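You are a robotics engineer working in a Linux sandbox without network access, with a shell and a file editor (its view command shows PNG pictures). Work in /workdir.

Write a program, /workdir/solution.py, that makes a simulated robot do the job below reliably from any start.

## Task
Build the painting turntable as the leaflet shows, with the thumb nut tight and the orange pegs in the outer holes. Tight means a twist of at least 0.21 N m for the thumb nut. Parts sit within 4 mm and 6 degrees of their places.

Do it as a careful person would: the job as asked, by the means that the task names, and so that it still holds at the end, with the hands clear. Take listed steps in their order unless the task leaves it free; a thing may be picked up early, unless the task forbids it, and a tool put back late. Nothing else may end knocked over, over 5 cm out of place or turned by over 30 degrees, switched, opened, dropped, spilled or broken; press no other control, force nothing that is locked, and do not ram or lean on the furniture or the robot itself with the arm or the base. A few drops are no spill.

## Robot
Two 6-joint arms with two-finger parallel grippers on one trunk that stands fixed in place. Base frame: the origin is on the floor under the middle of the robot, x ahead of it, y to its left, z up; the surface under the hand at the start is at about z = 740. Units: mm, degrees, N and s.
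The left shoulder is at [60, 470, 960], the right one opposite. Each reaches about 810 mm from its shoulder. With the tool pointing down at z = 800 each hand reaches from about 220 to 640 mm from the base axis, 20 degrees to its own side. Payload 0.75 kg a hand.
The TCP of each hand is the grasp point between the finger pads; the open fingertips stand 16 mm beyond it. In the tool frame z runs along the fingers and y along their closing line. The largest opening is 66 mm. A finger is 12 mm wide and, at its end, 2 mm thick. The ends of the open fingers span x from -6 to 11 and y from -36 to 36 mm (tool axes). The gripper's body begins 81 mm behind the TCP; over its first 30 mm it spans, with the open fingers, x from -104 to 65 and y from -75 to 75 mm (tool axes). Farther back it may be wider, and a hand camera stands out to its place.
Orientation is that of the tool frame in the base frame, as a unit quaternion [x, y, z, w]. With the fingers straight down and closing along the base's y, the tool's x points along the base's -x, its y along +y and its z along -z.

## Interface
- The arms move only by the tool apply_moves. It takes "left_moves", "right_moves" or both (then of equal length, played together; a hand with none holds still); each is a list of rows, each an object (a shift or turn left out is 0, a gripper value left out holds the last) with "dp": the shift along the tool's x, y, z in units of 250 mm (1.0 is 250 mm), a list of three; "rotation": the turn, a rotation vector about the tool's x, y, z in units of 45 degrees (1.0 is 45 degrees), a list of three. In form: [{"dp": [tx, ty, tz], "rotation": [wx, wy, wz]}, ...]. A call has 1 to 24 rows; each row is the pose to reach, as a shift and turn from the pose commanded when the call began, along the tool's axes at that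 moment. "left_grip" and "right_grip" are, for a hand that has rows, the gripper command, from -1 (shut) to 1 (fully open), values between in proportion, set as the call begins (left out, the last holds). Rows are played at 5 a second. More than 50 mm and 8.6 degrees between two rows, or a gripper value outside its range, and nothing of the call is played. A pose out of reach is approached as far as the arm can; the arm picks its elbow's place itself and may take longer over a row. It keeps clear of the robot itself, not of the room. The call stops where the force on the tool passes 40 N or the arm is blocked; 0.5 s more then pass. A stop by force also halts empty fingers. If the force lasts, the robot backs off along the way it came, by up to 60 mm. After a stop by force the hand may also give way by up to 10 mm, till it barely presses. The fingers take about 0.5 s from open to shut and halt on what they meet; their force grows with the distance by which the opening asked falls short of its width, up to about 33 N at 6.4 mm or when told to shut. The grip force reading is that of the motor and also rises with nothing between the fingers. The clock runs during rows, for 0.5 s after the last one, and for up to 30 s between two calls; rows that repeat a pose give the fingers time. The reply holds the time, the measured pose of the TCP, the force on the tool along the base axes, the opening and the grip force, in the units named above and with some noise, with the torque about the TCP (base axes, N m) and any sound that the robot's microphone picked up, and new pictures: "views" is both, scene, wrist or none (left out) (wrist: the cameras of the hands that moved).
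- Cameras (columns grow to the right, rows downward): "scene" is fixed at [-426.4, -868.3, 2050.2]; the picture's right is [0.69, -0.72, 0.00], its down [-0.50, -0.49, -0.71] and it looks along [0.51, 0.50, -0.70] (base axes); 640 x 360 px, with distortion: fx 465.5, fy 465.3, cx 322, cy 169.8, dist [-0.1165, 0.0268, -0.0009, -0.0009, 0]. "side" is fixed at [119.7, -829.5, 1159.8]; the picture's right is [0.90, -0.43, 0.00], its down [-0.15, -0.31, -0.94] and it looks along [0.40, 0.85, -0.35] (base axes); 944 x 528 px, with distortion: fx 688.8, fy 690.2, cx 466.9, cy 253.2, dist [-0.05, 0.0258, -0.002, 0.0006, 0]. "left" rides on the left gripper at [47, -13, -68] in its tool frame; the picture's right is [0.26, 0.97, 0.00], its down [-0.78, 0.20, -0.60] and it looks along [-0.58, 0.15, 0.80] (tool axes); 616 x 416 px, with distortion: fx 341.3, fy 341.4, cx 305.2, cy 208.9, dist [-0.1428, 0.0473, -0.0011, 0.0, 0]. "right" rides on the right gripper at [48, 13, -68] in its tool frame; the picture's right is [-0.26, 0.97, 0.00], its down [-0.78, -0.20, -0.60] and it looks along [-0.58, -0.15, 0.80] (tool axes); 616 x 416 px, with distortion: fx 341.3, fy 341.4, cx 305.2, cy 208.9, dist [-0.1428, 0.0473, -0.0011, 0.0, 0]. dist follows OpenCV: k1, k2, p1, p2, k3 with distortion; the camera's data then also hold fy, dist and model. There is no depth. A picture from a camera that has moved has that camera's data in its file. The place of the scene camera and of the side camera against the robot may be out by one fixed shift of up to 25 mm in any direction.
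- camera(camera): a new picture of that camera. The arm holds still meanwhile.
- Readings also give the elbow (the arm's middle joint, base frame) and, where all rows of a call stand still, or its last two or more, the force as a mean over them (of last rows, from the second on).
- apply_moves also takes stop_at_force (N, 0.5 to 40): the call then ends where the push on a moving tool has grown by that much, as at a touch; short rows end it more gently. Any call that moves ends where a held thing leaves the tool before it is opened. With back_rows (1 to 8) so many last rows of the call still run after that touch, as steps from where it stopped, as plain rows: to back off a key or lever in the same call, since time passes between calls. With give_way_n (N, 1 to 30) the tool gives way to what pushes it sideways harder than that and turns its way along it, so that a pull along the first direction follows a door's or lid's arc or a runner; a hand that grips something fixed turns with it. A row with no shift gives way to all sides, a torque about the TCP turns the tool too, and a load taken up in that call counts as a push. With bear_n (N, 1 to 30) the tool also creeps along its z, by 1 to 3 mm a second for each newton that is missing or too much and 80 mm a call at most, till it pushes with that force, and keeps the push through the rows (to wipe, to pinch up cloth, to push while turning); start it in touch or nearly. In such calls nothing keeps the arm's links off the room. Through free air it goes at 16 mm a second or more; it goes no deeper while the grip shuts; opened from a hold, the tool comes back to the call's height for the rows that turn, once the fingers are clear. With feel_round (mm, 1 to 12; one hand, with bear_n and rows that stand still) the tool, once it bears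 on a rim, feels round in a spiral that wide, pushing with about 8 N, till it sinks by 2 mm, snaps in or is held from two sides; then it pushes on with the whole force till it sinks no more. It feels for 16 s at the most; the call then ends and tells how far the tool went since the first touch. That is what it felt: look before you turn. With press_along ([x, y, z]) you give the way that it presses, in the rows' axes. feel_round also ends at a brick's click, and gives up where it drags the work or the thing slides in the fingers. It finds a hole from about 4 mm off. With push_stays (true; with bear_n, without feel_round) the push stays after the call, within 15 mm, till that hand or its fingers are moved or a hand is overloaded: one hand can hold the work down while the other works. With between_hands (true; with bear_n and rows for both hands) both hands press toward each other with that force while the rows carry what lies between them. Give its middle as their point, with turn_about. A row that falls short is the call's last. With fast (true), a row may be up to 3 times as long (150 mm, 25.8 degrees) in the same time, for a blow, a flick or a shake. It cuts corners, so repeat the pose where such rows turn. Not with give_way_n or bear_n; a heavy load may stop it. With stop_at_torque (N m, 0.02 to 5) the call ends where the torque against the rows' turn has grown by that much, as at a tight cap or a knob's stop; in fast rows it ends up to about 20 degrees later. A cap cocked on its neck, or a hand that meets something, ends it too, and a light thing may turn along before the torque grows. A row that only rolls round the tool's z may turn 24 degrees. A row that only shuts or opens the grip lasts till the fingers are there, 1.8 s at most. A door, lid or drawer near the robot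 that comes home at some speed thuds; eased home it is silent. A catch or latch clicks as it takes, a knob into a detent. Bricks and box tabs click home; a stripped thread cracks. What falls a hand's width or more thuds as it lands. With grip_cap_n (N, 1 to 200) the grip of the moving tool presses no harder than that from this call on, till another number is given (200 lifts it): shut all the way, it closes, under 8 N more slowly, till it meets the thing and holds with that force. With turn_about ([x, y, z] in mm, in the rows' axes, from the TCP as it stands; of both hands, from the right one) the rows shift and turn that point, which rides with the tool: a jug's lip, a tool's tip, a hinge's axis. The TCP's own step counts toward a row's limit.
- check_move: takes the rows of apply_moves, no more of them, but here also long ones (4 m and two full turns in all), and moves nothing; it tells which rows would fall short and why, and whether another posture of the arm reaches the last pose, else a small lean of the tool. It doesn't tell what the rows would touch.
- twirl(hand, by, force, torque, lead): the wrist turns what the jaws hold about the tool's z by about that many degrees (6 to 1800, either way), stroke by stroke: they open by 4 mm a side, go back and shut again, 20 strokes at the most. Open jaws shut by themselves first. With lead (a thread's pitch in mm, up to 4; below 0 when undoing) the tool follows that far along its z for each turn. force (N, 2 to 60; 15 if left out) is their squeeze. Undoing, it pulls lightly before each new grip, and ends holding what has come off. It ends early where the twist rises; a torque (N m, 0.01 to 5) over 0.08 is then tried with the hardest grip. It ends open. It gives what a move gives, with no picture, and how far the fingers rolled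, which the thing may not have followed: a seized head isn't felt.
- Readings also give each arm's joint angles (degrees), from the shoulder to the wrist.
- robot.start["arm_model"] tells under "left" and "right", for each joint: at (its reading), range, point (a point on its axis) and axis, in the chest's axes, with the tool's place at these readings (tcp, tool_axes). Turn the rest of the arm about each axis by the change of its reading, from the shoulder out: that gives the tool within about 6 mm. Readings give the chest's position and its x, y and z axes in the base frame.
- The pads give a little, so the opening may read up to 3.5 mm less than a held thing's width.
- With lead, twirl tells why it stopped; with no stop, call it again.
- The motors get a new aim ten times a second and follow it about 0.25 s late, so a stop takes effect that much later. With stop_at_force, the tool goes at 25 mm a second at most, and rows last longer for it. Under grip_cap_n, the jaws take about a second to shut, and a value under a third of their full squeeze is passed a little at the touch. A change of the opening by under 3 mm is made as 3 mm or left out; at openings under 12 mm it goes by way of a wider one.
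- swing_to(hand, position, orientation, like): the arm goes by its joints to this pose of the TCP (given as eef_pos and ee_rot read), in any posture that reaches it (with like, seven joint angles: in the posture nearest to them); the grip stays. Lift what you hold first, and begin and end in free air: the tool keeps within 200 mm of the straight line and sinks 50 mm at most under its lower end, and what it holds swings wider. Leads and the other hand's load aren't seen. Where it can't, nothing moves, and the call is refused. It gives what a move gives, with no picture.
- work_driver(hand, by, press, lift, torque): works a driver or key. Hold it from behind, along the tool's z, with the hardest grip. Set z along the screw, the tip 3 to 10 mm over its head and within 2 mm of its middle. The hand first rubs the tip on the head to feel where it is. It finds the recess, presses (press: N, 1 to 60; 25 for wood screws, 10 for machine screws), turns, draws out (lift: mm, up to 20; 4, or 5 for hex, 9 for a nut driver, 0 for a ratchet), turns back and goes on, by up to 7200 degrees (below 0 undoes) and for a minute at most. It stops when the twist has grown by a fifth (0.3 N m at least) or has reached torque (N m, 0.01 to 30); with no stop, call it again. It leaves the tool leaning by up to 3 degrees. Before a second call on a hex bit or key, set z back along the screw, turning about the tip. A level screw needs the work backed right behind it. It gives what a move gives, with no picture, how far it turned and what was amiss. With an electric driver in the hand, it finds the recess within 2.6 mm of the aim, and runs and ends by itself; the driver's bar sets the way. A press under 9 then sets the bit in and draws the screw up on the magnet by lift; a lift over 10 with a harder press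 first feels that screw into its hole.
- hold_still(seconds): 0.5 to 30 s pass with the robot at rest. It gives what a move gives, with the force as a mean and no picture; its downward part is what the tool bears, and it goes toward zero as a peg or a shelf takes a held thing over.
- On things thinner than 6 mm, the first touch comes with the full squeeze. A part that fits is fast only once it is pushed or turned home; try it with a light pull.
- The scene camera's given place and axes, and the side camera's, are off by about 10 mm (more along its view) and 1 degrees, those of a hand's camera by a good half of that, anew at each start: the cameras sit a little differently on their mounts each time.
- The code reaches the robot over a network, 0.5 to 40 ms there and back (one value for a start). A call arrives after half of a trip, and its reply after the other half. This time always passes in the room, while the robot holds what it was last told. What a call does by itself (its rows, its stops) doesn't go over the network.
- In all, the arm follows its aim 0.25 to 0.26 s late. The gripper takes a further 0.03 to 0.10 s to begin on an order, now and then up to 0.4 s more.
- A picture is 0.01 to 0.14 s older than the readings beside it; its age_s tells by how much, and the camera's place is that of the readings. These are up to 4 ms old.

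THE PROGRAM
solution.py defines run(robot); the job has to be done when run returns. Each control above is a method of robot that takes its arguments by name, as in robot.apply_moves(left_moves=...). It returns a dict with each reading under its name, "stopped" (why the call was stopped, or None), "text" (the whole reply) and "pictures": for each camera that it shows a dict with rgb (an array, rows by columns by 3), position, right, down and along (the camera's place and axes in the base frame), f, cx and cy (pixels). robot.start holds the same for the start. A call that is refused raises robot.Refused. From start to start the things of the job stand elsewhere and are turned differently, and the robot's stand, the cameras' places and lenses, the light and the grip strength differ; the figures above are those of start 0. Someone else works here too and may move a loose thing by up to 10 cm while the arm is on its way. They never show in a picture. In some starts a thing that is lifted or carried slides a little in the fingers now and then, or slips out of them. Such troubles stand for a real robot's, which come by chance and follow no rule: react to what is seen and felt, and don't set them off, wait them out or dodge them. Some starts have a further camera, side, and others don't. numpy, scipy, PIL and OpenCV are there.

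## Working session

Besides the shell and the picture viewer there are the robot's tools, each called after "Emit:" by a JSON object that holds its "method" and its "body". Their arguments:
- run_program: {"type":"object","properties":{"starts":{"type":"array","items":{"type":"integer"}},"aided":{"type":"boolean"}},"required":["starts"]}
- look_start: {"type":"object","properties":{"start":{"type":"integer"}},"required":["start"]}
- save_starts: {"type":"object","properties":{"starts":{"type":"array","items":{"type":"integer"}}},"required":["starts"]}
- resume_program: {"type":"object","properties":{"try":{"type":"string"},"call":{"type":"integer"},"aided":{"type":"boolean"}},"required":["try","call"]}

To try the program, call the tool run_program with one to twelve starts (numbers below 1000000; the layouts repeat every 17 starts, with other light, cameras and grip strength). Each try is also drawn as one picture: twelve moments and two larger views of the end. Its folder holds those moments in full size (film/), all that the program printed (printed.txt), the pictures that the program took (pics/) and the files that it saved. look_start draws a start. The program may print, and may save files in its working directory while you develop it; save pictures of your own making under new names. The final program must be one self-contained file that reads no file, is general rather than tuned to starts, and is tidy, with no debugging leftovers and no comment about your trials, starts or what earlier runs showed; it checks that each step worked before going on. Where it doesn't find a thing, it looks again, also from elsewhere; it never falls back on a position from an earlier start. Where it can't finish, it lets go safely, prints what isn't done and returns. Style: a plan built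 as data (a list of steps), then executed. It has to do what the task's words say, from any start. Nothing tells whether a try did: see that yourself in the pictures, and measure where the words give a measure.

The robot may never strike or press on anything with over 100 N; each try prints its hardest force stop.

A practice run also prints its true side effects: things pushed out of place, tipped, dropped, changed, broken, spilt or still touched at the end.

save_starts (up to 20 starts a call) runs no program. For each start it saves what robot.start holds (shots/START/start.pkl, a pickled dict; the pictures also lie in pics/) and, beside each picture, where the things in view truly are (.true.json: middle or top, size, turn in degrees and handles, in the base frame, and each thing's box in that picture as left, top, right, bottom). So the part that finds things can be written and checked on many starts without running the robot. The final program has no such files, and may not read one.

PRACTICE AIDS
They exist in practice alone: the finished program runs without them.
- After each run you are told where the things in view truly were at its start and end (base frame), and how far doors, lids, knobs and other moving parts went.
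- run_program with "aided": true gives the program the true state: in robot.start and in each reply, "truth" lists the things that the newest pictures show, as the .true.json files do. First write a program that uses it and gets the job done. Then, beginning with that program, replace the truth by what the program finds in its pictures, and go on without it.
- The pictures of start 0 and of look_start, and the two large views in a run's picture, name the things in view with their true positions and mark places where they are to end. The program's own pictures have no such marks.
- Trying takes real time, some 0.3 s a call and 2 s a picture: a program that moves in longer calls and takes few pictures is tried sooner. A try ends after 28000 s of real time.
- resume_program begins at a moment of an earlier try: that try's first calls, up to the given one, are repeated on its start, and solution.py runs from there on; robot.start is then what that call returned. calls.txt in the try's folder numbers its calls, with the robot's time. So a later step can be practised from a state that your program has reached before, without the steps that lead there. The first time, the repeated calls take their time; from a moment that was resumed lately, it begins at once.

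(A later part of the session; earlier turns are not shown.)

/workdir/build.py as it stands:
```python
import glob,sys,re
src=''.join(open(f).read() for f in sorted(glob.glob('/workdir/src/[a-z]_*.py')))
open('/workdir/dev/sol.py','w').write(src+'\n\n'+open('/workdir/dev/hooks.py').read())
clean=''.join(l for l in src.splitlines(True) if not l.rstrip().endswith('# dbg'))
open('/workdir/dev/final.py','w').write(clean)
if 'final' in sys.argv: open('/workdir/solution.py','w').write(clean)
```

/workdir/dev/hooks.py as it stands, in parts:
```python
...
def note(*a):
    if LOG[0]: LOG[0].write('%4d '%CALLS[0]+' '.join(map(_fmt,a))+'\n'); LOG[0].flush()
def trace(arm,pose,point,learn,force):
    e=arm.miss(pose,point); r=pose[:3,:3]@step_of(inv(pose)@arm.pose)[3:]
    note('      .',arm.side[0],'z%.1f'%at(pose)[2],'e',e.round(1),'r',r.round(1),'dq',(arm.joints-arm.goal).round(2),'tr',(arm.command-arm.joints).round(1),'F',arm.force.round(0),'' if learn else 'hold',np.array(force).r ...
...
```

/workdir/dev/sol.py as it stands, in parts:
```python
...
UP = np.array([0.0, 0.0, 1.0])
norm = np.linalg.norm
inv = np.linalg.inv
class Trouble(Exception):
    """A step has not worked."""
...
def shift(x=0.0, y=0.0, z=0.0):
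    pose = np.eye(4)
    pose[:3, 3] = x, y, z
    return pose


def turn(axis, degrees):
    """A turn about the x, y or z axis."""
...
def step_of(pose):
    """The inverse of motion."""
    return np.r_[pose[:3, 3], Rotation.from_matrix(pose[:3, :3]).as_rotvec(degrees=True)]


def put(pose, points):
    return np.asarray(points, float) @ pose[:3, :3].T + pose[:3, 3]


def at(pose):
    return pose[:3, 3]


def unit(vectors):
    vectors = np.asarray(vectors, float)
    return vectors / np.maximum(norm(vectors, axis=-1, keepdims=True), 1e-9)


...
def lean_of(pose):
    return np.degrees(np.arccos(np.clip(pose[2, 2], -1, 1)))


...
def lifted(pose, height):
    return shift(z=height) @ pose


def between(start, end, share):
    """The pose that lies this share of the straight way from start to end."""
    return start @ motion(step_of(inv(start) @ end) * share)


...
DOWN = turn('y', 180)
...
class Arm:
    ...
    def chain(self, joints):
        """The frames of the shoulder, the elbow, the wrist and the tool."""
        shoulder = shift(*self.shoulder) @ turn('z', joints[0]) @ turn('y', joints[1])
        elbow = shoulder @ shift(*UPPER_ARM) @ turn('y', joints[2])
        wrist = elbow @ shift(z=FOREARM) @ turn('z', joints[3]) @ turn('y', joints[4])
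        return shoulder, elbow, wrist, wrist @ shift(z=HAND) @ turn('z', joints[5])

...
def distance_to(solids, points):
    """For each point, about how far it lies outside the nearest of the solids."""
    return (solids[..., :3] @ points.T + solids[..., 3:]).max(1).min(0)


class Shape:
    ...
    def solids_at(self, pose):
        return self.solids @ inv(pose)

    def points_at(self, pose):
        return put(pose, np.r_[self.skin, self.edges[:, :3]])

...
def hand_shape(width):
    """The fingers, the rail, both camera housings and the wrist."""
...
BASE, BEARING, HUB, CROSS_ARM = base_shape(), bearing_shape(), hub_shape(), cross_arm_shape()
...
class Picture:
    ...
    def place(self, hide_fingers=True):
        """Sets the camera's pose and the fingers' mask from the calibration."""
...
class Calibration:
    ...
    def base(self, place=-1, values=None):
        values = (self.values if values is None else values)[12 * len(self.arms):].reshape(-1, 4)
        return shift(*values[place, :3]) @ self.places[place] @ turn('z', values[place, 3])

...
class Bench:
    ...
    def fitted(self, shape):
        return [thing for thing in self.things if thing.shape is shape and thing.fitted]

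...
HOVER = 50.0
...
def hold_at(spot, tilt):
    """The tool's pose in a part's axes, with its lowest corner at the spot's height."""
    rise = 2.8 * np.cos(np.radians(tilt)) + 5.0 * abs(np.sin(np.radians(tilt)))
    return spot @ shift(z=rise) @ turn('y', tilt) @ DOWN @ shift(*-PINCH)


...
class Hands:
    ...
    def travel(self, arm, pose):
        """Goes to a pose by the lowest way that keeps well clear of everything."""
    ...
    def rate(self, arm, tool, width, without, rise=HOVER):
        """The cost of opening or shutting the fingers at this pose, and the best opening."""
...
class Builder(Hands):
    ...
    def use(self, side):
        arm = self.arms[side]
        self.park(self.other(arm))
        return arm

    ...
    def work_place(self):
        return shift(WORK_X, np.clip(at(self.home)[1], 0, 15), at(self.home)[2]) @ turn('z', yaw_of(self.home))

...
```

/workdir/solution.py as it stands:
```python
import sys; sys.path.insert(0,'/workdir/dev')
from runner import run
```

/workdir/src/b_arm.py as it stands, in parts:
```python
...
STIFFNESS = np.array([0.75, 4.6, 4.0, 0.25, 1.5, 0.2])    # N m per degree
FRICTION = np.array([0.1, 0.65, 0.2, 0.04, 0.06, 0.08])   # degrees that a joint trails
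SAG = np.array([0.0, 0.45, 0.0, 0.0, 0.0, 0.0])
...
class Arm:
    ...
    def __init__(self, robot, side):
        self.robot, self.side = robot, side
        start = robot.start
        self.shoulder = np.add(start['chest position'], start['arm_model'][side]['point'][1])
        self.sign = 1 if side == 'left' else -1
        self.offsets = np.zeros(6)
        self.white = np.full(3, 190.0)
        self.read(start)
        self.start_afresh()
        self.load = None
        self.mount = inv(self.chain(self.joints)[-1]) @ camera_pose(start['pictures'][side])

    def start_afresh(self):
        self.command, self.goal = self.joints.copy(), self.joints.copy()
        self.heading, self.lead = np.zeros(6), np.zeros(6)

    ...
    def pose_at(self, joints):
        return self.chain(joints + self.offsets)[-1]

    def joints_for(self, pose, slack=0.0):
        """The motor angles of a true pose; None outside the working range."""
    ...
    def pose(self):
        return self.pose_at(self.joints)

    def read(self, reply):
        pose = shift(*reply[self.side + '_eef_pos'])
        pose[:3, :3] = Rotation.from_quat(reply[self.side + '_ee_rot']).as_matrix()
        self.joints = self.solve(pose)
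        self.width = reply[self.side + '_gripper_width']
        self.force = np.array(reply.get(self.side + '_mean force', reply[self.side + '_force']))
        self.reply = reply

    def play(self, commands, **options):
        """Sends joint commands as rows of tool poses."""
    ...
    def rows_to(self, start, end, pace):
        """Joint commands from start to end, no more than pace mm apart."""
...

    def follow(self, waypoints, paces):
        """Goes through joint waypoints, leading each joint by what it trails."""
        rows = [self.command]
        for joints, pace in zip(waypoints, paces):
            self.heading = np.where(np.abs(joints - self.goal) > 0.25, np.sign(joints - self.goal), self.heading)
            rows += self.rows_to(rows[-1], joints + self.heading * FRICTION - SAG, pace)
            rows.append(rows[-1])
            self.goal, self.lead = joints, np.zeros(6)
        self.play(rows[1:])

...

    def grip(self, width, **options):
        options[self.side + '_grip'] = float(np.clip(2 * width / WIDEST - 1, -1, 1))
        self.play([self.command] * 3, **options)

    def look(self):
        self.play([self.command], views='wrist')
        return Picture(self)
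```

Emit:
{"method": "run_program", "body": {"starts": [0,1,2]}}

```text
start 0: the program ran to its end; ended at 332 s after 171 calls; force stops 0; side effects: none; picture: runs/021_start0/film.png
truly, at the start (base frame, mm): 
truly, at the end (base frame, mm): 
mode 0 lateral rms [2.72 0.72 0.51 0.8  0.65 0.91 0.83 0.92] z [4.38 0.43 1.06 0.95 0.79 0.76 0.38 0.61]
mode 1 lateral rms [3.27 0.81 0.6  0.62 0.28 0.64 0.84 0.52] z [3.5  0.67 0.9  0.75 0.84 1.26 0.71 0.5 ]
mode 2 lateral rms [3.39 0.48 0.56 0.51 0.35 0.29 0.46 0.4 ] z [4.35 0.31 0.32 0.5  0.65 0.52 0.48 0.67]

start 1: the program ran to its end; ended at 332 s after 171 calls; force stops 0; side effects: none; picture: runs/021_start1/film.png
truly, at the start (base frame, mm): 
truly, at the end (base frame, mm): 
mode 0 lateral rms [1.76 0.94 0.55 0.69 0.54 0.52 0.52 0.73] z [3.04 2.18 1.38 1.81 1.53 0.52 0.76 1.46]
mode 1 lateral rms [2.46 0.51 0.64 0.58 0.54 0.71 0.63 0.76] z [2.27 0.47 1.93 1.14 0.74 1.09 0.87 1.55]
mode 2 lateral rms [2.11 0.55 0.38 0.42 0.51 0.53 0.46 0.49] z [2.28 0.48 0.81 0.51 0.5  0.55 0.62 0.71]

start 2: the program ran to its end; ended at 331 s after 171 calls; force stops 0; side effects: none; picture: runs/021_start2/film.png
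truly, at the start (base frame, mm): 
truly, at the end (base frame, mm): 
mode 0 lateral rms [3.42 0.7  0.34 0.68 0.44 0.45 0.54 0.53] z [2.73 0.26 0.45 0.51 0.36 0.45 0.49 0.36]
mode 1 lateral rms [3.76 0.7  0.7  0.7  0.51 0.68 0.75 0.55] z [2.13 1.7  0.5  0.95 1.04 0.64 0.85 0.65]
mode 2 lateral rms [3.43 0.67 0.47 0.62 0.53 0.41 0.45 0.52] z [2.71 0.63 0.42 0.95 0.76 0.69 1.02 0.74]
```

```bash
cd /workdir; head -50 runs/021_start0/log.txt | cut -c1-200
```

```text
   0   travel left 0 5.00 25.00
   2 target (289.0 -91.8 880.3 y112.8 l144.0) 36 [ 44.52  16.58 109.5   46.09  49.27  82.11] mode 0
   3       . r z883.3 e [1.3 0.3 4.8] r [ 0.3 -0.4  0. ] dq [-0.07 -0.6  -0.12 -0.24  0.18  0.16] tr [ 0.2  0.8  0.3  0.3 -0.2 -0.2] F [1. 2. 1.]  
   4       . r z883.3 e [ 0.2  0.6 -0.4] r [-0.1 -0.1 -0.1] dq [ 0.12  0.06 -0.09 -0.16 -0.17  0.24] tr [ 0.1  0.7  0.4  0.4 -0.1 -0.5] F [0. 1. 4.]  
   5       . r z883.3 e [-0.3  0.   0. ] r [0.1 0.1 0.2] dq [-0.07  0.08 -0.05  0.17  0.21 -0.34] tr [ 0.2  0.7  0.4  0.2 -0.3 -0.1] F [ 1. -0.  1.]  
   6       . r z883.3 e [-0.2  0.  -0.4] r [ 0.2  0.1 -0.1] dq [-0.08  0.04  0.17  0.44 -0.08 -0.35] tr [ 0.2  0.7  0.2 -0.1 -0.1  0.1] F [-0.  0.  2.]  
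   7       . r z880.3 e [ 0.4 -0.4 -0.3] r [-0.2  0.1  0. ] dq [-0.04  0.1  -0.19 -0.32  0.2   0.33] tr [ 0.2  0.6  0.5  0.5 -0.4 -0.4] F [1. 1. 2.]  
   8       . r z878.8 e [-0.2 -0.2  0.1] r [ 0.  -0.1 -0.1] dq [ 0.02 -0.11  0.18  0.1  -0.18 -0.06] tr [ 0.1  0.8  0.2  0.  -0.  -0. ] F [1. 1. 2.]  
  12 target (417.6 21.3 894.6 y15.7 l156.0) 24 [  59.23   43.62   55.41  -18.12   64.23 -130.96] mode 1
  13       . r z897.6 e [ 2.1 -0.9  5.2] r [ 0.2 -0.1  0.2] dq [-0.26 -0.4  -0.21  0.18  0.25 -0.62] tr [ 0.4  0.6  0.4 -0.2 -0.3  0.7] F [1. 2. 3.]  
  14       . r z897.6 e [-0.7  0.4 -0. ] r [ 0.1 -0.2 -0.4] dq [ 0.2  -0.02  0.12 -0.39 -0.06  0.78] tr [ 0.2  0.6  0.3  0.2 -0.2 -0.1] F [1. 2. 2.]  
  15       . r z897.6 e [ 0.7 -0.8 -1.6] r [0.  0.1 0.2] dq [-0.17 -0.02  0.32  0.17 -0.35 -0.28] tr [ 0.4  0.6 -0.  -0.1  0.1  0.4] F [1. 1. 2.]  
  16       . r z897.6 e [-0.   0.4 -0.1] r [ 0.2  0.1 -0.1] dq [-0.05  0.02 -0.04  0.2  -0.06  0.08] tr [ 0.3  0.6  0.2 -0.2 -0.   0.2] F [1. 1. 2.]  
  17       . r z894.6 e [0.4 0.1 1.1] r [ 0.2  0.1 -0. ] dq [-0.11 -0.07 -0.11  0.26  0.06 -0.16] tr [ 0.4  0.7  0.3 -0.4 -0.1  0.4] F [1. 2. 2.]  
  18       . r z893.1 e [ 0.5 -0.4  1.5] r [0.  0.  0.2] dq [-0.1  -0.16  0.01  0.12  0.04 -0.32] tr [ 0.4  0.8  0.2 -0.2 -0.1  0.6] F [1. 1. 2.]  
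  22 target (398.2 -99.5 897.1 y-167.9 l168.0) 12 [45.03 40.37 58.36  6.49 91.37 32.52] mode 2
  23       . r z900.1 e [ 2.1 -1.3  6.4] r [ 0.1 -0.2 -0.1] dq [-0.24 -0.41 -0.54 -0.08  0.72 -0.05] tr [ 0.3  0.6  0.7  0.1 -0.8 -0. ] F [1. 1. 2.]  
  24       . r z900.1 e [-0.4 -0.3 -0.3] r [-0.  -0.1 -0.2] dq [ 0.03 -0.21  0.42 -0.04 -0.3   0.2 ] tr [ 0.3  0.8  0.3  0.2 -0.5 -0.2] F [1. 1. 3.]  
  25       . r z900.1 e [-0.1  0.  -0.2] r [ 0.  -0.1  0.3] dq [ 0.05 -0.08  0.16 -0.08 -0.16 -0.21] tr [ 0.3  0.8  0.3  0.2 -0.4  0. ] F [2. 1. 2.]  
  26       . r z900.1 e [-0.6 -0.1 -0.7] r [ 0.1  0.4 -0.1] dq [-0.1   0.12 -0.02  0.3   0.11 -0.04] tr [ 0.4  0.7  0.4 -0.1 -0.6 -0. ] F [-0. -1.  1.]  
  27       . r z897.1 e [-0.3  0.3  0.6] r [ 0.1  0.1 -0.1] dq [-0.03  0.01 -0.1   0.17  0.12  0.05] tr [ 0.4  0.7  0.5 -0.1 -0.7 -0.1] F [1. 1. 2.]  
  28       . r z895.6 e [-0.1  0.2 -0.4] r [ 0.4 -0.1 -0. ] dq [-0.06 -0.28  0.55  0.19 -0.56 -0.16] tr [ 0.4  1.  -0.2 -0.1  0.   0.1] F [0. 1. 2.]  
  32 target (380.9 -64.9 897.3 y14.9 l144.0) 36 [  61.02   21.75   97.33  -39.77   41.46 -108.  ] mode 0
  33       . r z900.3 e [1.9 0.1 7.6] r [ 0.4 -0.1 -0.2] dq [-0.21 -0.68 -0.44  0.66  0.48 -0.78] tr [ 0.3  0.9  0.6 -0.7 -0.5  0.9] F [1. 1. 3.]  
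  34       . r z900.3 e [-0.1 -0.2  0.3] r [-0.2 -0.1  0.2] dq [ 0.03 -0.06  0.08 -0.15  0.02 -0.18] tr [ 0.3  0.9  0.6 -0.6 -0.6  1. ] F [1. 1. 2.]  
  35       . r z900.3 e [-0.  -0.6 -0.4] r [-0.1  0.  -0.2] dq [ 0.02  0.05 -0.02 -0.02  0.17  0.17] tr [ 0.3  0.9  0.6 -0.6 -0.7  0.8] F [1. 1. 2.]  
  36       . r z900.3 e [ 0.1 -0.1  0.1] r [ 0.2 -0.1 -0.3] dq [ 0.05 -0.04  0.15 -0.4  -0.09  0.69] tr [ 0.2  0.9  0.4 -0.2 -0.5  0.2] F [0. 0. 2.]  
  37       . r z897.3 e [ 0.2 -0.4 -0.3] r [-0.1 -0.1 -0.2] dq [ 0.03  0.07 -0.01 -0.22  0.14  0.34] tr [ 0.2  0.8  0.5 -0.2 -0.7  0.3] F [0. 1. 2.]  
  38       . r z895.8 e [ 0.2 -0.4  0.4] r [-0.1 -0.1 -0.1] dq [ 0.02 -0.01 -0.03 -0.11  0.18  0.1 ] tr [ 0.2  0.9  0.6 -0.3 -0.8  0.5] F [1. 1. 3.]  
  41 target (299.4 18.9 886.8 y-39.0 l168.0) 12 [ 68.08  45.93  50.17 -11.47  87.53 -72.05] mode 1
  42       . r z889.8 e [ 3.5 -1.6  5.6] r [ 0.1 -0.5  0. ] dq [-0.23 -0.53 -0.04 -0.4   0.28 -0.28] tr [ 0.3  0.7  0.2  0.4 -0.3  0.4] F [0. 1. 1.]  
  43       . r z889.8 e [-0.3  1.   0.1] r [ 0.3 -0.1 -0.1] dq [ 0.04 -0.17  0.27  0.07 -0.41  0.19] tr [ 0.3  0.9 -0.   0.4  0.1  0.2] F [0. 0. 2.]  
  44       . r z889.8 e [0.2 0.2 0.1] r [-0.  -0.1 -0. ] dq [ 0.02  0.09 -0.16 -0.06  0.09  0.01] tr [ 0.3  0.8  0.2  0.5 -0.1  0.2] F [1. 2. 2.]  
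  45       . r z889.8 e [ 0.  -0.8 -0.3] r [-0.2 -0.1  0.1] dq [ 0.04 -0.06  0.22 -0.17 -0.03 -0.06] tr [ 0.3  0.9 -0.1  0.6 -0.1  0.3] F [0. 0. 1.]  
  46       . r z886.8 e [-0.4  0.2  0.6] r [-0.1  0.2 -0.1] dq [-0.03  0.15 -0.42  0.18  0.4   0.  ] tr [ 0.3  0.7  0.5  0.3 -0.5  0.2] F [1. 1. 1.]  
  47       . r z885.3 e [-0.7 -0.5 -1.7] r [-0.2  0.  -0.1] dq [ 0.07  0.16  0.07 -0.05  0.05  0.21] tr [ 0.2  0.7 -0.   0.5 -0.1  0. ] F [1. 1. 1.]  
  51 target (280.4 24.6 881.7 y119.8 l180.0) 0 [ 65.97  42.22  57.14  -0.    80.64 126.21] mode 2
  52       . r z884.7 e [ 2.6 -0.9  5.6] r [ 0.1 -0.5 -0.2] dq [-0.12 -0.51 -0.15 -0.38  0.36  0.11] tr [ 0.2  0.7  0.4  0.4 -0.4 -0. ] F [0. 0. 2.]  
  53       . r z884.7 e [-0.  -0.5 -0.2] r [ 0.3 -0.   0.3] dq [-0.06 -0.35  0.68  0.09 -0.57 -0.42] tr [ 0.3  1.1 -0.3  0.3  0.2  0.4] F [0. 0. 2.]  
  54       . r z884.7 e [ 0.1 -0.8 -0.2] r [ 0.  -0.  -0.2] dq [-0.04 -0.18  0.36  0.   -0.18  0.12] tr [ 0.3  1.1 -0.5  0.4  0.2  0.1] F [1. 2. 2.]  
  55       . r z884.7 e [-0.3 -0.4 -0.4] r [-0.2  0.3 -0. ] dq [-0.05  0.24 -0.37  0.15  0.46 -0.07] tr [ 0.3  0.8  0.1  0.2 -0.4  0.3] F [0. 1. 2.]  
  56       . r z881.7 e [-0.   0.2 -0.9] r [-0.2 -0.1 -0. ] dq [ 0.11  0.23 -0.26 -0.22  0.16  0.16] tr [ 0.2  0.7  0.1  0.5 -0.3  0.1] F [0. 1. 2.]  
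  57       . r z880.2 e [-0.1  0.1 -0.4] r [ 0.1 -0.1  0.4] dq [ 0.02 -0.08  0.22 -0.01 -0.25 -0.38] tr [ 0.3  1.  -0.4  0.3  0.1  0.6] F [0. 1. 3.]  
  60 target (245.4 -19.1 884.0 y-147.3 l180.0) 0 [67.63 30.27 77.89 -0.   71.85 34.96] mode 0
  61       . r z887.0 e [ 1.4 -1.1  4.5] r [ 0.2 -0.4 -0. ] dq [-0.06 -0.71  0.3  -0.3   0.03  0.08] tr [ 0.2  0.9 -0.1  0.3 -0.1 -0. ] F [0. 0. 2.]  
  62       . r z887.0 e [ 0.5 -0.4 -0.1] r [ 0.1 -0.1  0.1] dq [-0.07 -0.16  0.28 -0.02 -0.29 -0.13] tr [ 0.2  1.1 -0.4  0.4  0.2  0.1] F [-0.  0.  3.]  
  63       . r z887.0 e [ 0.7 -0.2 -0.3] r [ 0.1  0.  -0. ] dq [-0.12 -0.05  0.13  0.08 -0.18 -0.1 ] tr [ 0.3  1.1 -0.4  0.3  0.3  0.2] F [1. 1. 2.]  
  64       . r z887.0 e [-0.4 -1.7 -1.9] r [-0.5 -0.  -0. ] dq [ 0.06  0.14  0.15 -0.21  0.15  0.17] tr [ 0.2  0.9 -0.5  0.5  0.1 -0. ] F [-2. -4.  0.]  
  65       . r z884.0 e [-0.3 -0.7 -1.3] r [-0.3  0.  -0. ] dq [ 0.03  0.14  0.01 -0.06  0.1   0.09] tr [ 0.2  0.8 -0.4  0.5  0.  -0. ] F [-0. -3.  1.]  
  66       . r z882.5 e [0.2 0.8 0.6] r [-0.  -0.3 -0. ] dq [ 0.14  0.06 -0.23 -0.27  0.12  0.27] tr [ 0.1  0.9 -0.2  0.7  0.  -0.2] F [0. 1. 2.]  
```

```bash
cd /workdir; python3 - <<'E'
s=open('src/b_arm.py').read()
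a=s.index('FRICTION = '); b=s.index('WIDEST')
s=s[:a]+'''FRICTION = np.array([0.12, 0.7, 0.25, 0.05, 0.1, 0.1])    # degrees that a joint trails
SAG = np.array([0.0, 0.2, 0.0, 0.0, 0.0, 0.0])
RUN_UP = np.array([0.5, 1.6, 1.0, 0.8, 0.8, 0.8])
TIP = np.array([2.4, 0.0, 16.0])
'''+s[b:]
s=s.replace("        self.white = np.full(3, 190.0)\n","        self.bias = -SAG\n        self.white = np.full(3, 190.0)\n")
s=s.replace("self.heading, self.lead = np.zeros(6), np.zeros(6)","self.heading = np.zeros(6)")
a=s.index('    def follow'); b=s.index('    def grip')
s=s[:a]+'''    def aim(self, goal, noticed):
        """The command for a goal: it leads each joint by what that joint trails."""
        self.heading = np.where(np.abs(goal - self.goal) > noticed, np.sign(goal - self.goal), self.heading)
        self.goal = goal
        return goal + self.bias + self.heading * FRICTION

    def follow(self, waypoints, paces):
        rows = [self.command]
        for joints, pace in zip(waypoints, paces):
            rows += self.rows_to(rows[-1], self.aim(joints, 0.25), pace)
            rows.append(rows[-1])
        self.play(rows[1:])

    def needed(self, pose):
        joints = self.joints_for(pose, slack=1.5)
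        if joints is None:
            raise Trouble('a place is out of the reach of the %s arm' % self.side)
        return joints

    def yielding(self, force):
        """How far the commands must lead the soft joints to push with this force."""
        levers = [(at(self.pose_at(self.joints + 0.1 * nudge)) - at(self.pose)) / np.radians(0.1)
                  for nudge in np.eye(6)]
        return np.array(levers) @ force / 1000 / STIFFNESS

    def steer(self, pose, learn=0.0, force=(0, 0, 0), pace=6.0):
        """A short straight move, with a push on top; a share of its miss is made up from then on."""
        command = self.aim(self.needed(pose), 0.05) + self.yielding(force)
        self.play(self.rows_to(self.command, command, pace), give_way_n=30)
        self.bias = self.bias + learn * (self.goal - self.joints)
        trace(self, pose, learn, force)  # dbg

    def peck(self, pose, learn=0.0):
        """Comes down on a pose from above, always with the same run-up.

        The joints stick and slip on small corrections, but trail alike after like moves.
        """
        self.goal = self.needed(pose)
        down = self.needed(lifted(pose, -1)) - self.goal
        self.heading = np.where(down < -0.003, -1.0, 1.0)
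        end = self.aim(self.goal, 0.0)
        rows = [end - down * height - self.heading * RUN_UP * share
                for height, share in ((12, 1), (12, 1), (11, 0.5), (10, 0), (5, 0), (0, 0))]
        self.play(self.rows_to(self.command, rows[0], 12.0) + rows[1:], give_way_n=30)
        self.bias = self.bias + learn * (self.goal - self.joints)
        trace(self, pose, learn, 0)  # dbg

    def miss(self, pose, point=TIP):
        return put(self.pose, point) - put(pose, point)

    def settle(self, pose, within=0.6, point=TIP):
        """Pecks until a point that rides with the tool comes down near enough its place."""
        for learn in (0.9, 0.6, 0.5, 0.4, 0.4):
            self.peck(pose, learn)
            if learn < 0.9 and norm(self.miss(pose, point) * (1, 1, 0.4)) < within:
                break

'''+s[b:]
open('src/b_arm.py','w').write(s)
h=open('dev/hooks.py').read()
h=h.replace("def trace(arm,pose,point,learn,force):","def trace(arm,pose,learn,force):").replace("e=arm.miss(pose,point)","e=arm.miss(pose)")
open('dev/hooks.py','w').write(h)
E
cat > tmp/x6.py <<'E'
arm=b.use('right'); base=b.bench.base; arm.bias=-SAG
spot=shift(z=6); width=10; goal=b.work_place()
holds = [turn('z', yaw) @ hold_at(spot, tilt) for tilt in range(30, 60, 4) for yaw in range(0, 360, 15)]
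rated = [(b.rate(arm, base.pose @ hold, width, b.bench.fitted(BASE)), b.rate(arm, goal @ hold, width, b.bench.things), hold) for hold in holds]
_, hold = min(((a.cost + c.cost + lean_of(hold @ DOWN) / 8, hold) for a, c, hold in rated if a and c), key=lambda entry: entry[0])
note(base.pose@hold)
arm.grip(width + 24)
b.travel(arm, lifted(base.pose @ hold, HOVER))
arm.settle(lifted(base.pose@hold,28),1.0)
arm.steer(lifted(base.pose@hold,12),.5); arm.steer(base.pose@hold)
arm.grip(0); note('shut',arm.width)
start=arm.pose; end=goal@inv(base.pose)@start; way=at(end)-at(start)
lift=0
for lift in (2,4,6,8,10): arm.steer(start,force=(0,0,lift))
push=0; done=0
for i in range(60):
    done=(at(arm.pose)-at(start))@unit(way)
    if done>norm(way)-3: break
    arm.steer(between(start,end,min(1,(max(done,0)+8)/norm(way))),force=unit(way)*push+UP*lift)
    now=(at(arm.pose)-at(start))@unit(way)
    push=max(0,push+np.clip((5-(now-done))*.2,-1,1))
for s in (.6,.3,0): arm.steer(arm.pose,force=unit(way)*push*s+UP*lift*s)
arm.grip(40); arm.steer(lifted(arm.pose,50)); arm.look()
E
python3 build.py; echo '{"script":"/workdir/tmp/x6.py","state":"/workdir/runs/013_start3/state_3_68.pkl"}' > dev/cfg.json
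```

```text
(no output)
```

Emit:
{"method": "resume_program", "body": {"try": "013_start3", "call": 68}}

```text
start 3: the program crashed; ended at 219 s after 59 calls; force stops 0; side effects: spin deck is still touched; picture: runs/022_start3/film.png
truly, at the start (base frame, mm): ball bearing middle [384.0, -469.0, 744.0], turned 37.0 degrees; turntable hub middle [537.0, -248.0, 764.0], turned -6.0 degrees; cross arm middle [554.0, -316.0, 746.0], turned -2.0 degrees; cross arm middle [610.0, -369.0, 746.0], turned -2.0 degrees; canvas peg middle [425.0, -310.0, 756.0], turned 44.0 degrees; grooved post middle [368.0, 333.0, 788.0], turned -104.0 degrees; splash panel middle [507.0, 270.0, 788.0], turned 15.0 degrees; canvas peg middle [548.0, -425.0, 763.0], turned -90.0 degrees; grooved post middle [584.0, 369.0, 788.0], turned -82.0 degrees; splash panel middle [517.0, 235.0, 788.0], turned 15.0 degrees; canvas peg middle [593.0, -426.0, 763.0], turned -90.0 degrees; grooved post middle [721.0, 258.0, 788.0], turned -94.0 degrees; splash panel middle [526.0, 201.0, 788.0], turned 15.0 degrees; canvas peg middle [558.0, -186.0, 756.0], turned 151.0 degrees; grooved post middle [785.0, 309.0, 788.0], turned -77.0 degrees; splash panel middle [536.0, 166.0, 788.0], turned 15.0 degrees
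truly, at the end (base frame, mm): ball bearing middle [384.0, -469.0, 744.0], turned 37.0 degrees; turntable hub middle [537.0, -248.0, 764.0], turned -6.0 degrees; cross arm middle [554.0, -316.0, 746.0], turned -2.0 degrees; cross arm middle [610.0, -369.0, 746.0], turned -2.0 degrees; canvas peg middle [425.0, -310.0, 756.0], turned 44.0 degrees; grooved post middle [368.0, 333.0, 788.0], turned -104.0 degrees; splash panel middle [507.0, 270.0, 788.0], turned 15.0 degrees; canvas peg middle [548.0, -425.0, 763.0], turned -90.0 degrees; grooved post middle [584.0, 369.0, 788.0], turned -82.0 degrees; splash panel middle [517.0, 235.0, 788.0], turned 15.0 degrees; canvas peg middle [593.0, -426.0, 763.0], turned -90.0 degrees; grooved post middle [721.0, 258.0, 788.0], turned -94.0 degrees; splash panel middle [526.0, 201.0, 788.0], turned 15.0 degrees; canvas peg middle [558.0, -186.0, 756.0], turned 151.0 degrees; grooved post middle [785.0, 309.0, 788.0], turned -77.0 degrees; splash panel middle [536.0, 166.0, 788.0], turned 15.0 degrees
Traceback (most recent call last):
  File "/workdir/dev/runner.py", line 37, in run
    exec(open(cfg['script']).read(),dict(vars(sol),b=b,robot=robot,save=save)); return
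    ~~~~^^^^^^^^^^^^^^^^^^^^^^^^^^^^^^^^^^^^^^^^^^^^^^^^^^^^^^^^^^^^^^^^^^^^^^
  File "<string>", line 19, in <module>
  File "/workdir/dev/sol.py", line 240, in steer
    self.play(self.rows_to(self.command, command, pace), give_way_n=30)
    ~~~~~~~~~^^^^^^^^^^^^^^^^^^^^^^^^^^^^^^^^^^^^^^^^^^^^^^^^^^^^^^^^^^
  File "/workdir/dev/sol.py", line 200, in play
    raise Trouble('the %s arm was stopped' % self.side)
sol.Trouble: the right arm was stopped
```

```bash
cd /workdir; cat runs/022_start3/log.txt | cut -c1-200
```

```text
  68 (549.5 -37.0 789.5 y-1.0 l146.0)
  69   travel right 0 3.70 21.10
  72       . r z817.5 e [-0.6  0.2 -2. ] r [0.1 0.6 0. ] dq [-0.09  0.31 -0.45  0.72  0.28 -0.55] tr [ 0.2  0.2  0.7 -0.8 -0.4  0.6] F [ 0. -0.  1.]  
  73       . r z817.5 e [ 0.5 -0.6  0. ] r [-0.  -0.2 -0.1] dq [-0.   -0.02  0.12 -0.31 -0.08  0.31] tr [ 0.2  0.2  0.5 -0.4 -0.3  0.3] F [2. 1. 1.]  
  74       . r z801.5 e [-0.5 -0.9 -1.5] r [-0.3 -0.  -0.4] dq [ 0.08  0.2  -0.1  -0.29  0.33  0.44] tr [ 0.1  0.   0.7 -0.2 -0.6 -0. ] F [ 0. -1.  2.]  
  75       . r z789.5 e [-2.5 -1.  -3.9] r [-0.5  0.6  0. ] dq [ 0.1   0.24  0.06  0.26  0.4  -0.26] tr [ 0.1 -0.1  0.6 -0.6 -0.9  0.4] F [-5. -6.  3.] hold 
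  76 shut 9.60
  77       . r z786.0 e [-0.2 -0.1  0.1] r [-0.2  0.1 -0.3] dq [ 0.05  0.23 -0.53  0.09  0.58  0.01] tr [ 0.1 -0.4  0.5 -1.  -0.9 -0. ] F [ -9. -11.   1.] hold [0 0 2]
  78       . r z786.0 e [-0.1 -0.2  0.2] r [-0.3 -0.1 -0.2] dq [ 0.11  0.19 -0.36 -0.29  0.48  0.2 ] tr [ 0.1 -0.6  0.1 -1.3 -0.9 -0.2] F [-8. -9. -2.] hold [0 0 4]
  79       . r z786.0 e [ 0.3 -0.1  0.3] r [-0.6 -0.4 -0.2] dq [ 0.19  0.33 -0.57 -0.68  0.64  0.31] tr [-0.  -1.   0.2 -1.6 -1.1 -0.3] F [-5. -6. -4.] hold [0 0 6]
  80       . r z786.0 e [1.5 1.1 1.2] r [-0.7 -0.9  0.4] dq [ 0.25  0.4  -0.67 -1.17  0.33  0.11] tr [-0.1 -1.4  0.1 -1.7 -0.8 -0.1] F [ -1.  -0. -10.] hold [0 0 8]
  81       . r z786.0 e [2.2 0.7 2.2] r [-1.1 -1.1  0.7] dq [ 0.25  0.29 -0.54 -1.51  0.28 -0.18] tr [-0.1 -1.6 -0.2 -2.1 -0.8  0.2] F [ -8. -11. -10.] hold [ 0  0 10]
  82       . r z786.0 e [10.3 -0.9  0.6] r [-1.3 -2.   0.5] dq [-0.19  1.57 -2.39 -2.35  0.47 -0.2 ] tr [ 0.3 -4.2  2.1 -1.4 -1.2  0.4] F [ 16.  17. -11.] hold [ 0.  0. 10.]
  83       . r z786.0 e [10.1 -0.8  0.7] r [-0.9 -2.4  0.9] dq [-0.19  0.98 -1.04 -2.92 -0.76  0.44] tr [ 1.  -3.6  0.8 -0.4  0.  -0.3] F [ 12.  10. -10.] hold [-1.  0. 10.]
  84       . r z786.0 e [ 9.2 -1.   0.6] r [-0.8 -2.2  0.6] dq [-0.18  0.92 -1.03 -2.63 -0.55  0.46] tr [ 1.7 -3.6  0.8 -0.2 -0.2 -0.3] F [ 18.  16. -12.] hold [-2.  0. 10.]
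  85       . r z786.0 e [ 8.4 -0.8  0.8] r [-0.6 -1.9  0.5] dq [-0.2   0.77 -0.87 -2.25 -0.61  0.49] tr [ 2.2 -3.4  0.7 -0.1 -0.1 -0.3] F [ 15.  11. -12.] hold [-3.  0. 10.]
  86       . r z786.0 e [ 7.4 -0.7  0.8] r [-0.6 -1.7  0.2] dq [-0.12  0.84 -1.12 -2.01 -0.16  0.49] tr [ 2.7 -3.4  1.   0.1 -0.5 -0.3] F [ 15.  10. -11.] hold [-4.  1. 10.]
  87       . r z786.0 e [6.  0.3 0.8] r [-0.5 -1.4  0. ] dq [ 0.01  0.94 -1.44 -1.69  0.25  0.52] tr [ 3.2 -3.5  1.3  0.2 -0.9 -0.3] F [ 13.   7. -11.] hold [-4.  1. 10.]
  88       . r z786.0 e [3.8 1.3 0.9] r [-0.4 -1.2 -0.1] dq [ 0.17  0.78 -1.23 -1.45  0.35  0.67] tr [ 3.3 -3.3  1.1  0.2 -1.  -0.5] F [16. 10. -9.] hold [-5.  1. 10.]
  89       . r z786.0 e [3.9 2.2 0.8] r [-0.3 -1.3  0.1] dq [ 0.18  0.78 -1.19 -1.42  0.12  0.65] tr [ 3.4 -3.3  1.1  0.2 -0.7 -0.5] F [ 12.   6. -10.] hold [-5.  1. 10.]
  90       . r z786.0 e [3.2 3.1 1.1] r [-0.3 -1.2  0.1] dq [ 0.27  0.84 -1.43 -1.29  0.38  0.57] tr [ 3.3 -3.4  1.4  0.1 -1.  -0.4] F [14.  9. -9.] hold [-5.  1. 10.]
  91       . r z786.0 e [2.4 3.6 1.3] r [-0.3 -1.2  0.2] dq [ 0.38  0.78 -1.3  -1.41  0.39  0.66] tr [ 3.1 -3.3  1.2  0.2 -1.  -0.5] F [ 14.  11. -10.] hold [-5.  1. 10.]
  92       . r z786.0 e [2.2 3.8 1.1] r [-0.3 -1.2  0.5] dq [ 0.35  0.66 -1.05 -1.32  0.14  0.35] tr [ 3.  -3.2  1.  -0.1 -0.8 -0.2] F [ 15.  10. -10.] hold [-5.  1. 10.]
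  93       . r z786.0 e [3.  3.2 1.3] r [-0.5 -1.3  0.4] dq [ 0.32  0.71 -1.1  -1.58  0.24  0.48] tr [ 2.8 -3.3  1.   0.  -0.9 -0.3] F [ 15.  11. -10.] hold [-4.  1. 10.]
  94       . r z786.0 e [4.1 3.  1.4] r [-0.4 -1.2  0.6] dq [ 0.17  0.73 -1.22 -1.37  0.16  0.11] tr [ 2.8 -3.3  1.1 -0.3 -0.8  0.1] F [ 12.  10. -10.] hold [-4.  1. 10.]
  95       . r z786.0 e [3.5 2.8 1.4] r [-0.3 -1.3  0.5] dq [ 0.21  0.56 -0.86 -1.53 -0.02  0.48] tr [ 2.8 -3.1  0.8 -0.1 -0.6 -0.3] F [ 14.  10. -10.] hold [-4.  1. 10.]
  96       . r z786.0 e [2.6 2.8 1.4] r [-0.3 -1.2  0.5] dq [ 0.26  0.48 -0.73 -1.45  0.05  0.5 ] tr [ 2.7 -3.   0.7 -0.2 -0.7 -0.3] F [ 12.  10. -12.] hold [-4.  1. 10.]
  97       . r z786.0 e [3.9 3.1 1.8] r [-0.2 -1.2  0.5] dq [ 0.16  0.59 -1.01 -1.37  0.05  0.32] tr [ 2.7 -3.1  0.9 -0.4 -0.7 -0.1] F [ 12.   8. -10.] hold [-4.  1. 10.]
  98       . r z786.0 e [3.4 2.7 2. ] r [-0.2 -1.3  0.3] dq [ 0.21  0.47 -0.78 -1.52  0.05  0.63] tr [ 2.6 -3.   0.7 -0.3 -0.7 -0.4] F [ 12.  10. -10.] hold [-4.  1. 10.]
  99       . r z786.0 e [4.1 2.5 1.9] r [-0.5 -1.5  0.7] dq [ 0.18  0.48 -0.71 -1.81 -0.06  0.37] tr [ 2.6 -3.   0.6 -0.  -0.5 -0.2] F [ 12.   9. -11.] hold [-4.  1. 10.]
 100       . r z786.0 e [2.8 2.8 1.9] r [-0.5 -1.5  0.7] dq [ 0.33  0.39 -0.5  -1.96 -0.03  0.66] tr [ 2.5 -2.9  0.4  0.1 -0.6 -0.5] F [ 11.   9. -11.] hold [-4.  1. 10.]
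 101       . r z786.0 e [5.2 2.2 1.9] r [-0.5 -1.5  0.7] dq [ 0.09  0.58 -0.87 -1.88  0.    0.33] tr [ 2.6 -3.1  0.8 -0.1 -0.6 -0.1] F [ 11.   9. -11.] hold [-4.  1. 10.]
 102       . r z786.0 e [2.8 3.4 2.1] r [-0.4 -1.3  0.6] dq [ 0.29  0.48 -0.81 -1.57  0.14  0.4 ] tr [ 2.6 -3.   0.7 -0.2 -0.7 -0.2] F [ 11.   6. -11.] hold [-4.  1. 10.]
 103       . r z786.0 e [3.2 3.3 2. ] r [-0.4 -1.1  0.9] dq [ 0.19  0.5  -0.92 -1.24  0.15 -0.18] tr [ 2.6 -3.   0.9 -0.7 -0.7  0.4] F [  9.   7. -10.] hold [-4.  1. 10.]
 104       . r z786.0 e [3.  3.2 2.3] r [-0.4 -1.2  1. ] dq [ 0.19  0.34 -0.65 -1.34 -0.05 -0.12] tr [ 2.5 -2.8  0.6 -0.6 -0.5  0.3] F [ 10.   6. -10.] hold [-4.  1. 10.]
 105       . r z786.0 e [3.7 3.1 2.4] r [-0.4 -1.2  1. ] dq [ 0.12  0.38 -0.73 -1.37 -0.03 -0.18] tr [ 2.5 -2.9  0.7 -0.6 -0.5  0.4] F [ 10.   8. -10.] hold [-3.  1. 10.]
 106       . r z786.0 e [3.9 2.9 2.3] r [-0.4 -1.2  1. ] dq [ 0.11  0.38 -0.71 -1.44 -0.03 -0.13] tr [ 2.5 -2.9  0.7 -0.6 -0.5  0.3] F [ 10.   8. -10.] hold [-3.  1. 10.]
 107       . r z786.0 e [4.1 3.  2.2] r [-0.3 -1.4  0.9] dq [ 0.13  0.38 -0.6  -1.71 -0.15  0.27] tr [ 2.5 -2.9  0.5 -0.3 -0.4 -0.1] F [  9.   6. -10.] hold [-4.  1. 10.]
 108       . r z786.0 e [4.1 3.6 2.1] r [-0.3 -1.4  1. ] dq [ 0.17  0.47 -0.75 -1.72 -0.1   0.16] tr [ 2.5 -3.   0.7 -0.3 -0.5  0. ] F [  8.   7. -12.] hold [-4.  1. 10.]
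 109       . r z786.0 e [3.9 3.7 2.5] r [-0.3 -1.5  1. ] dq [ 0.2   0.43 -0.74 -1.75 -0.03  0.2 ] tr [ 2.5 -2.9  0.7 -0.3 -0.5 -0. ] F [  9.   7. -11.] hold [-4.  1. 10.]
 110       . r z786.0 e [4.2 3.7 2.6] r [-0.3 -1.4  1.1] dq [ 0.12  0.37 -0.67 -1.63 -0.19 -0.02] tr [ 2.5 -2.8  0.6 -0.4 -0.4  0.2] F [ 10.   8. -11.] hold [-4.  1. 10.]
 111       . r z786.0 e [2.5 3.6 2.7] r [-0.3 -1.3  1.1] dq [ 0.25  0.22 -0.44 -1.55 -0.15  0.06] tr [ 2.4 -2.7  0.4 -0.4 -0.2  0.1] F [  9.   8. -11.] hold [-4.  1. 10.]
 112       . r z786.0 e [3.1 3.5 2.5] r [-0.2 -1.3  1.1] dq [ 0.19  0.22 -0.36 -1.65 -0.32  0.16] tr [ 2.3 -2.7  0.3 -0.5 -0.   0. ] F [  8.   6. -13.] hold [-3.  1. 10.]
 113       . r z786.0 e [3.1 4.6 2.8] r [-0.2 -1.6  1.1] dq [ 0.32  0.35 -0.57 -2.02 -0.16  0.47] tr [ 2.1 -2.8  0.5 -0.2 -0.2 -0.3] F [ 10.   8. -12.] hold [-3.  1. 10.]
 114       . r z786.0 e [4.3 4.  2.8] r [-0.2 -1.6  1.2] dq [ 0.18  0.35 -0.53 -2.08 -0.27  0.3 ] tr [ 2.1 -2.8  0.5 -0.3 -0.1 -0.1] F [  9.   8. -12.] hold [-3.  1. 10.]
 115       . r z786.0 e [6.4 3.5 2.9] r [-0.2 -1.8  1.1] dq [-0.    0.44 -0.66 -2.25 -0.28  0.35] tr [ 2.3 -2.9  0.6 -0.1 -0.  -0.2] F [  8.   8. -12.] hold [-3.  1. 10.]
 116       . r z786.0 e [2.9 4.1 3. ] r [-0.3 -1.8  1. ] dq [ 0.42  0.34 -0.5  -2.32  0.08  0.85] tr [ 2.2 -2.8  0.5  0.2 -0.4 -0.7] F [  8.   4. -10.] hold [-4.  1. 10.]
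 117       . r z786.0 e [4.2 3.5 2.8] r [-0.3 -1.6  1.2] dq [ 0.18  0.33 -0.53 -2.03 -0.08  0.21] tr [ 2.3 -2.8  0.5 -0.2 -0.2 -0. ] F [  8.   8. -14.] hold [-3.  1. 10.]
 118       . r z786.0 e [4.  4.2 3.1] r [-0.3 -1.6  0.8] dq [ 0.25  0.47 -0.85 -1.95  0.23  0.44] tr [ 2.2 -2.9  0.8 -0.2 -0.5 -0.3] F [  8.   8. -11.] hold [-3.  1. 10.]
 119       . r z786.0 e [4.  3.9 2.9] r [-0.2 -1.8  0.9] dq [ 0.28  0.39 -0.56 -2.28  0.02  0.82] tr [ 2.2 -2.8  0.5  0.1 -0.3 -0.6] F [  8.   6. -12.] hold [-3.  1. 10.]
 120       . r z786.0 e [4.3 4.  3.3] r [-0.2 -1.8  0.9] dq [ 0.26  0.38 -0.62 -2.28  0.08  0.76] tr [ 2.2 -2.8  0.6  0.  -0.4 -0.6] F [  8.   7. -12.] hold [-3.  1. 10.]
 121       . r z786.0 e [3.9 4.2 3.1] r [-0.2 -2.   0.9] dq [ 0.35  0.43 -0.6  -2.5   0.12  1.01] tr [ 2.2 -2.9  0.6  0.3 -0.4 -0.8] F [  8.   8. -13.] hold [-3.  1. 10.]
 122       . r z786.0 e [4.3 3.9 3.3] r [-0.2 -2.   1. ] dq [ 0.3   0.38 -0.54 -2.54  0.08  0.89] tr [ 2.2 -2.8  0.5  0.3 -0.4 -0.7] F [  7.   6. -12.] hold [-3.  1. 10.]
 123       . r z786.0 e [4.4 3.7 3.4] r [-0.1 -1.5  1.1] dq [ 0.1   0.23 -0.5  -1.88 -0.12  0.16] tr [ 2.4 -2.7  0.5 -0.4 -0.2  0. ] F [  7.   8. -13.] hold [-3.  1. 10.]
 124       . r z786.0 e [3.6 4.3 3.4] r [-0.3 -1.4  1.2] dq [ 0.19  0.3  -0.71 -1.66  0.11 -0.14] tr [ 2.4 -2.7  0.7 -0.5 -0.4  0.3] F [  8.   8. -13.] hold [-4.  1. 10.]
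 125       . r z786.0 e [3.7 4.5 3.5] r [-0.3 -1.4  1.2] dq [ 0.19  0.34 -0.79 -1.67  0.16 -0.16] tr [ 2.3 -2.8  0.8 -0.5 -0.5  0.3] F [  7.   7. -10.] hold [-3.  1. 10.]
 126       . r z786.0 e [4.3 4.1 3.5] r [-0.2 -1.6  1.2] dq [ 0.15  0.26 -0.53 -1.98 -0.05  0.12] tr [ 2.3 -2.7  0.5 -0.3 -0.2  0.1] F [  7.   8. -12.] hold [-3.  1. 10.]
 127 !! right hand out of reach, approached as far as the arm can: row 1 (row 1: the arm would meet the robot's body; short by 2.0 mm and 0.0 degrees)
```

View /workdir/runs/022_start3/film.png

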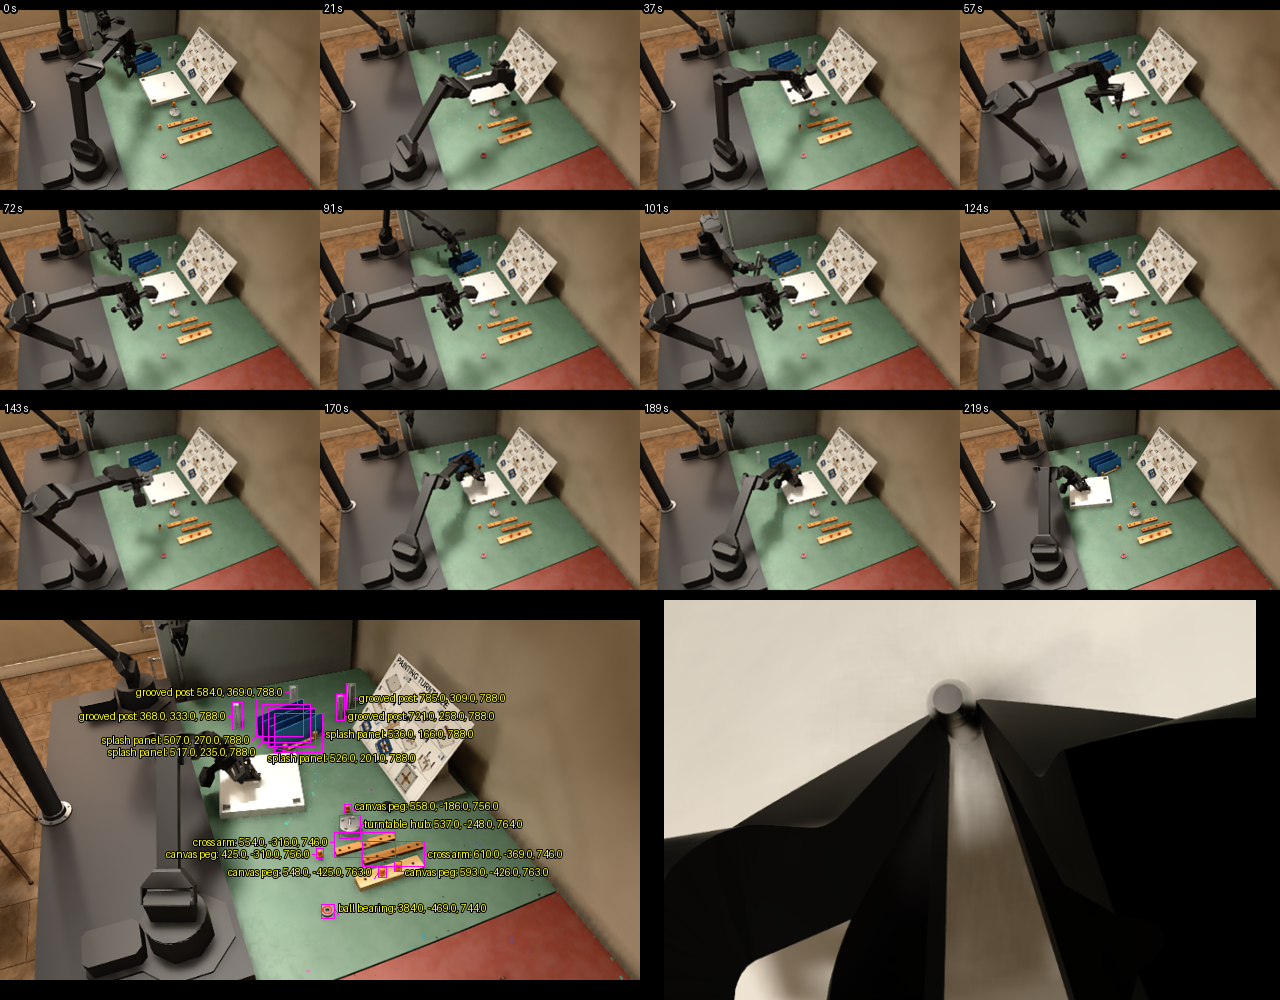

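```bash
cd /workdir; cat > tmp/x7.py <<'E'
import re
for side in ('right','left'):
  arm=b.arms[side]
  for z,tilt,yaw in ((790,34,0),(790,0,0),(790,0,90),(790,0,180),(815,0,0),(840,0,0),(840,0,90),(840,24,0),(840,24,180),(840,24,90),(840,24,-90),(840,46,0),(870,0,0),(870,24,0),(760,0,90),(760,0,180)):
    P0=shift(350,arm.sign*100,z)@turn('z',yaw)@turn('y',-tilt)@DOWN@turn('z',180)
    q0=arm.joints_for(P0)
    if q0 is None: continue
    back=inv(arm.chain(arm.command)[-1])
    poses=[arm.chain(arm.command+(q0-arm.command)*s)[-1] for s in (.25,.5,.75)]+[shift(-10*i)@P0 for i in range(21)]
    rows=[{'dp':list(s[:3]/250),'rotation':list(s[3:]/45)} for s in [step_of(back@p) for p in poses]]
    try: r=robot.check_move(**{side+'_moves':rows})
    except Exception as e: note('refused',e); continue
    t=r['text']; m=re.search(r'row (\d+)',t)
    if m:
        P=poses[int(m.group(1))-1]; pts=hand_shape(66).points_at(P); g=distance_to(STAND.solids_at(shift(z=TABLE)),pts)
        note(side,z,tilt,yaw,'x',at(P)[0],'gap',g.min(),pts[g.argmin()],put(inv(P),pts[g.argmin()]),t[:150].replace('\n',' '))
    else: note(side,z,tilt,yaw,t[:100].replace('\n',' '))
E
echo '{"script":"/workdir/tmp/x7.py"}' > dev/cfg.json
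```

```text
(no output)
```

Emit:
{"method": "run_program", "body": {"starts": [0]}}

```text
start 0: the program ran to its end; ended at 1 s after 32 calls; force stops 0; side effects: none; picture: runs/023_start0/film.png
truly, at the start (base frame, mm): 
truly, at the end (base frame, mm):
```

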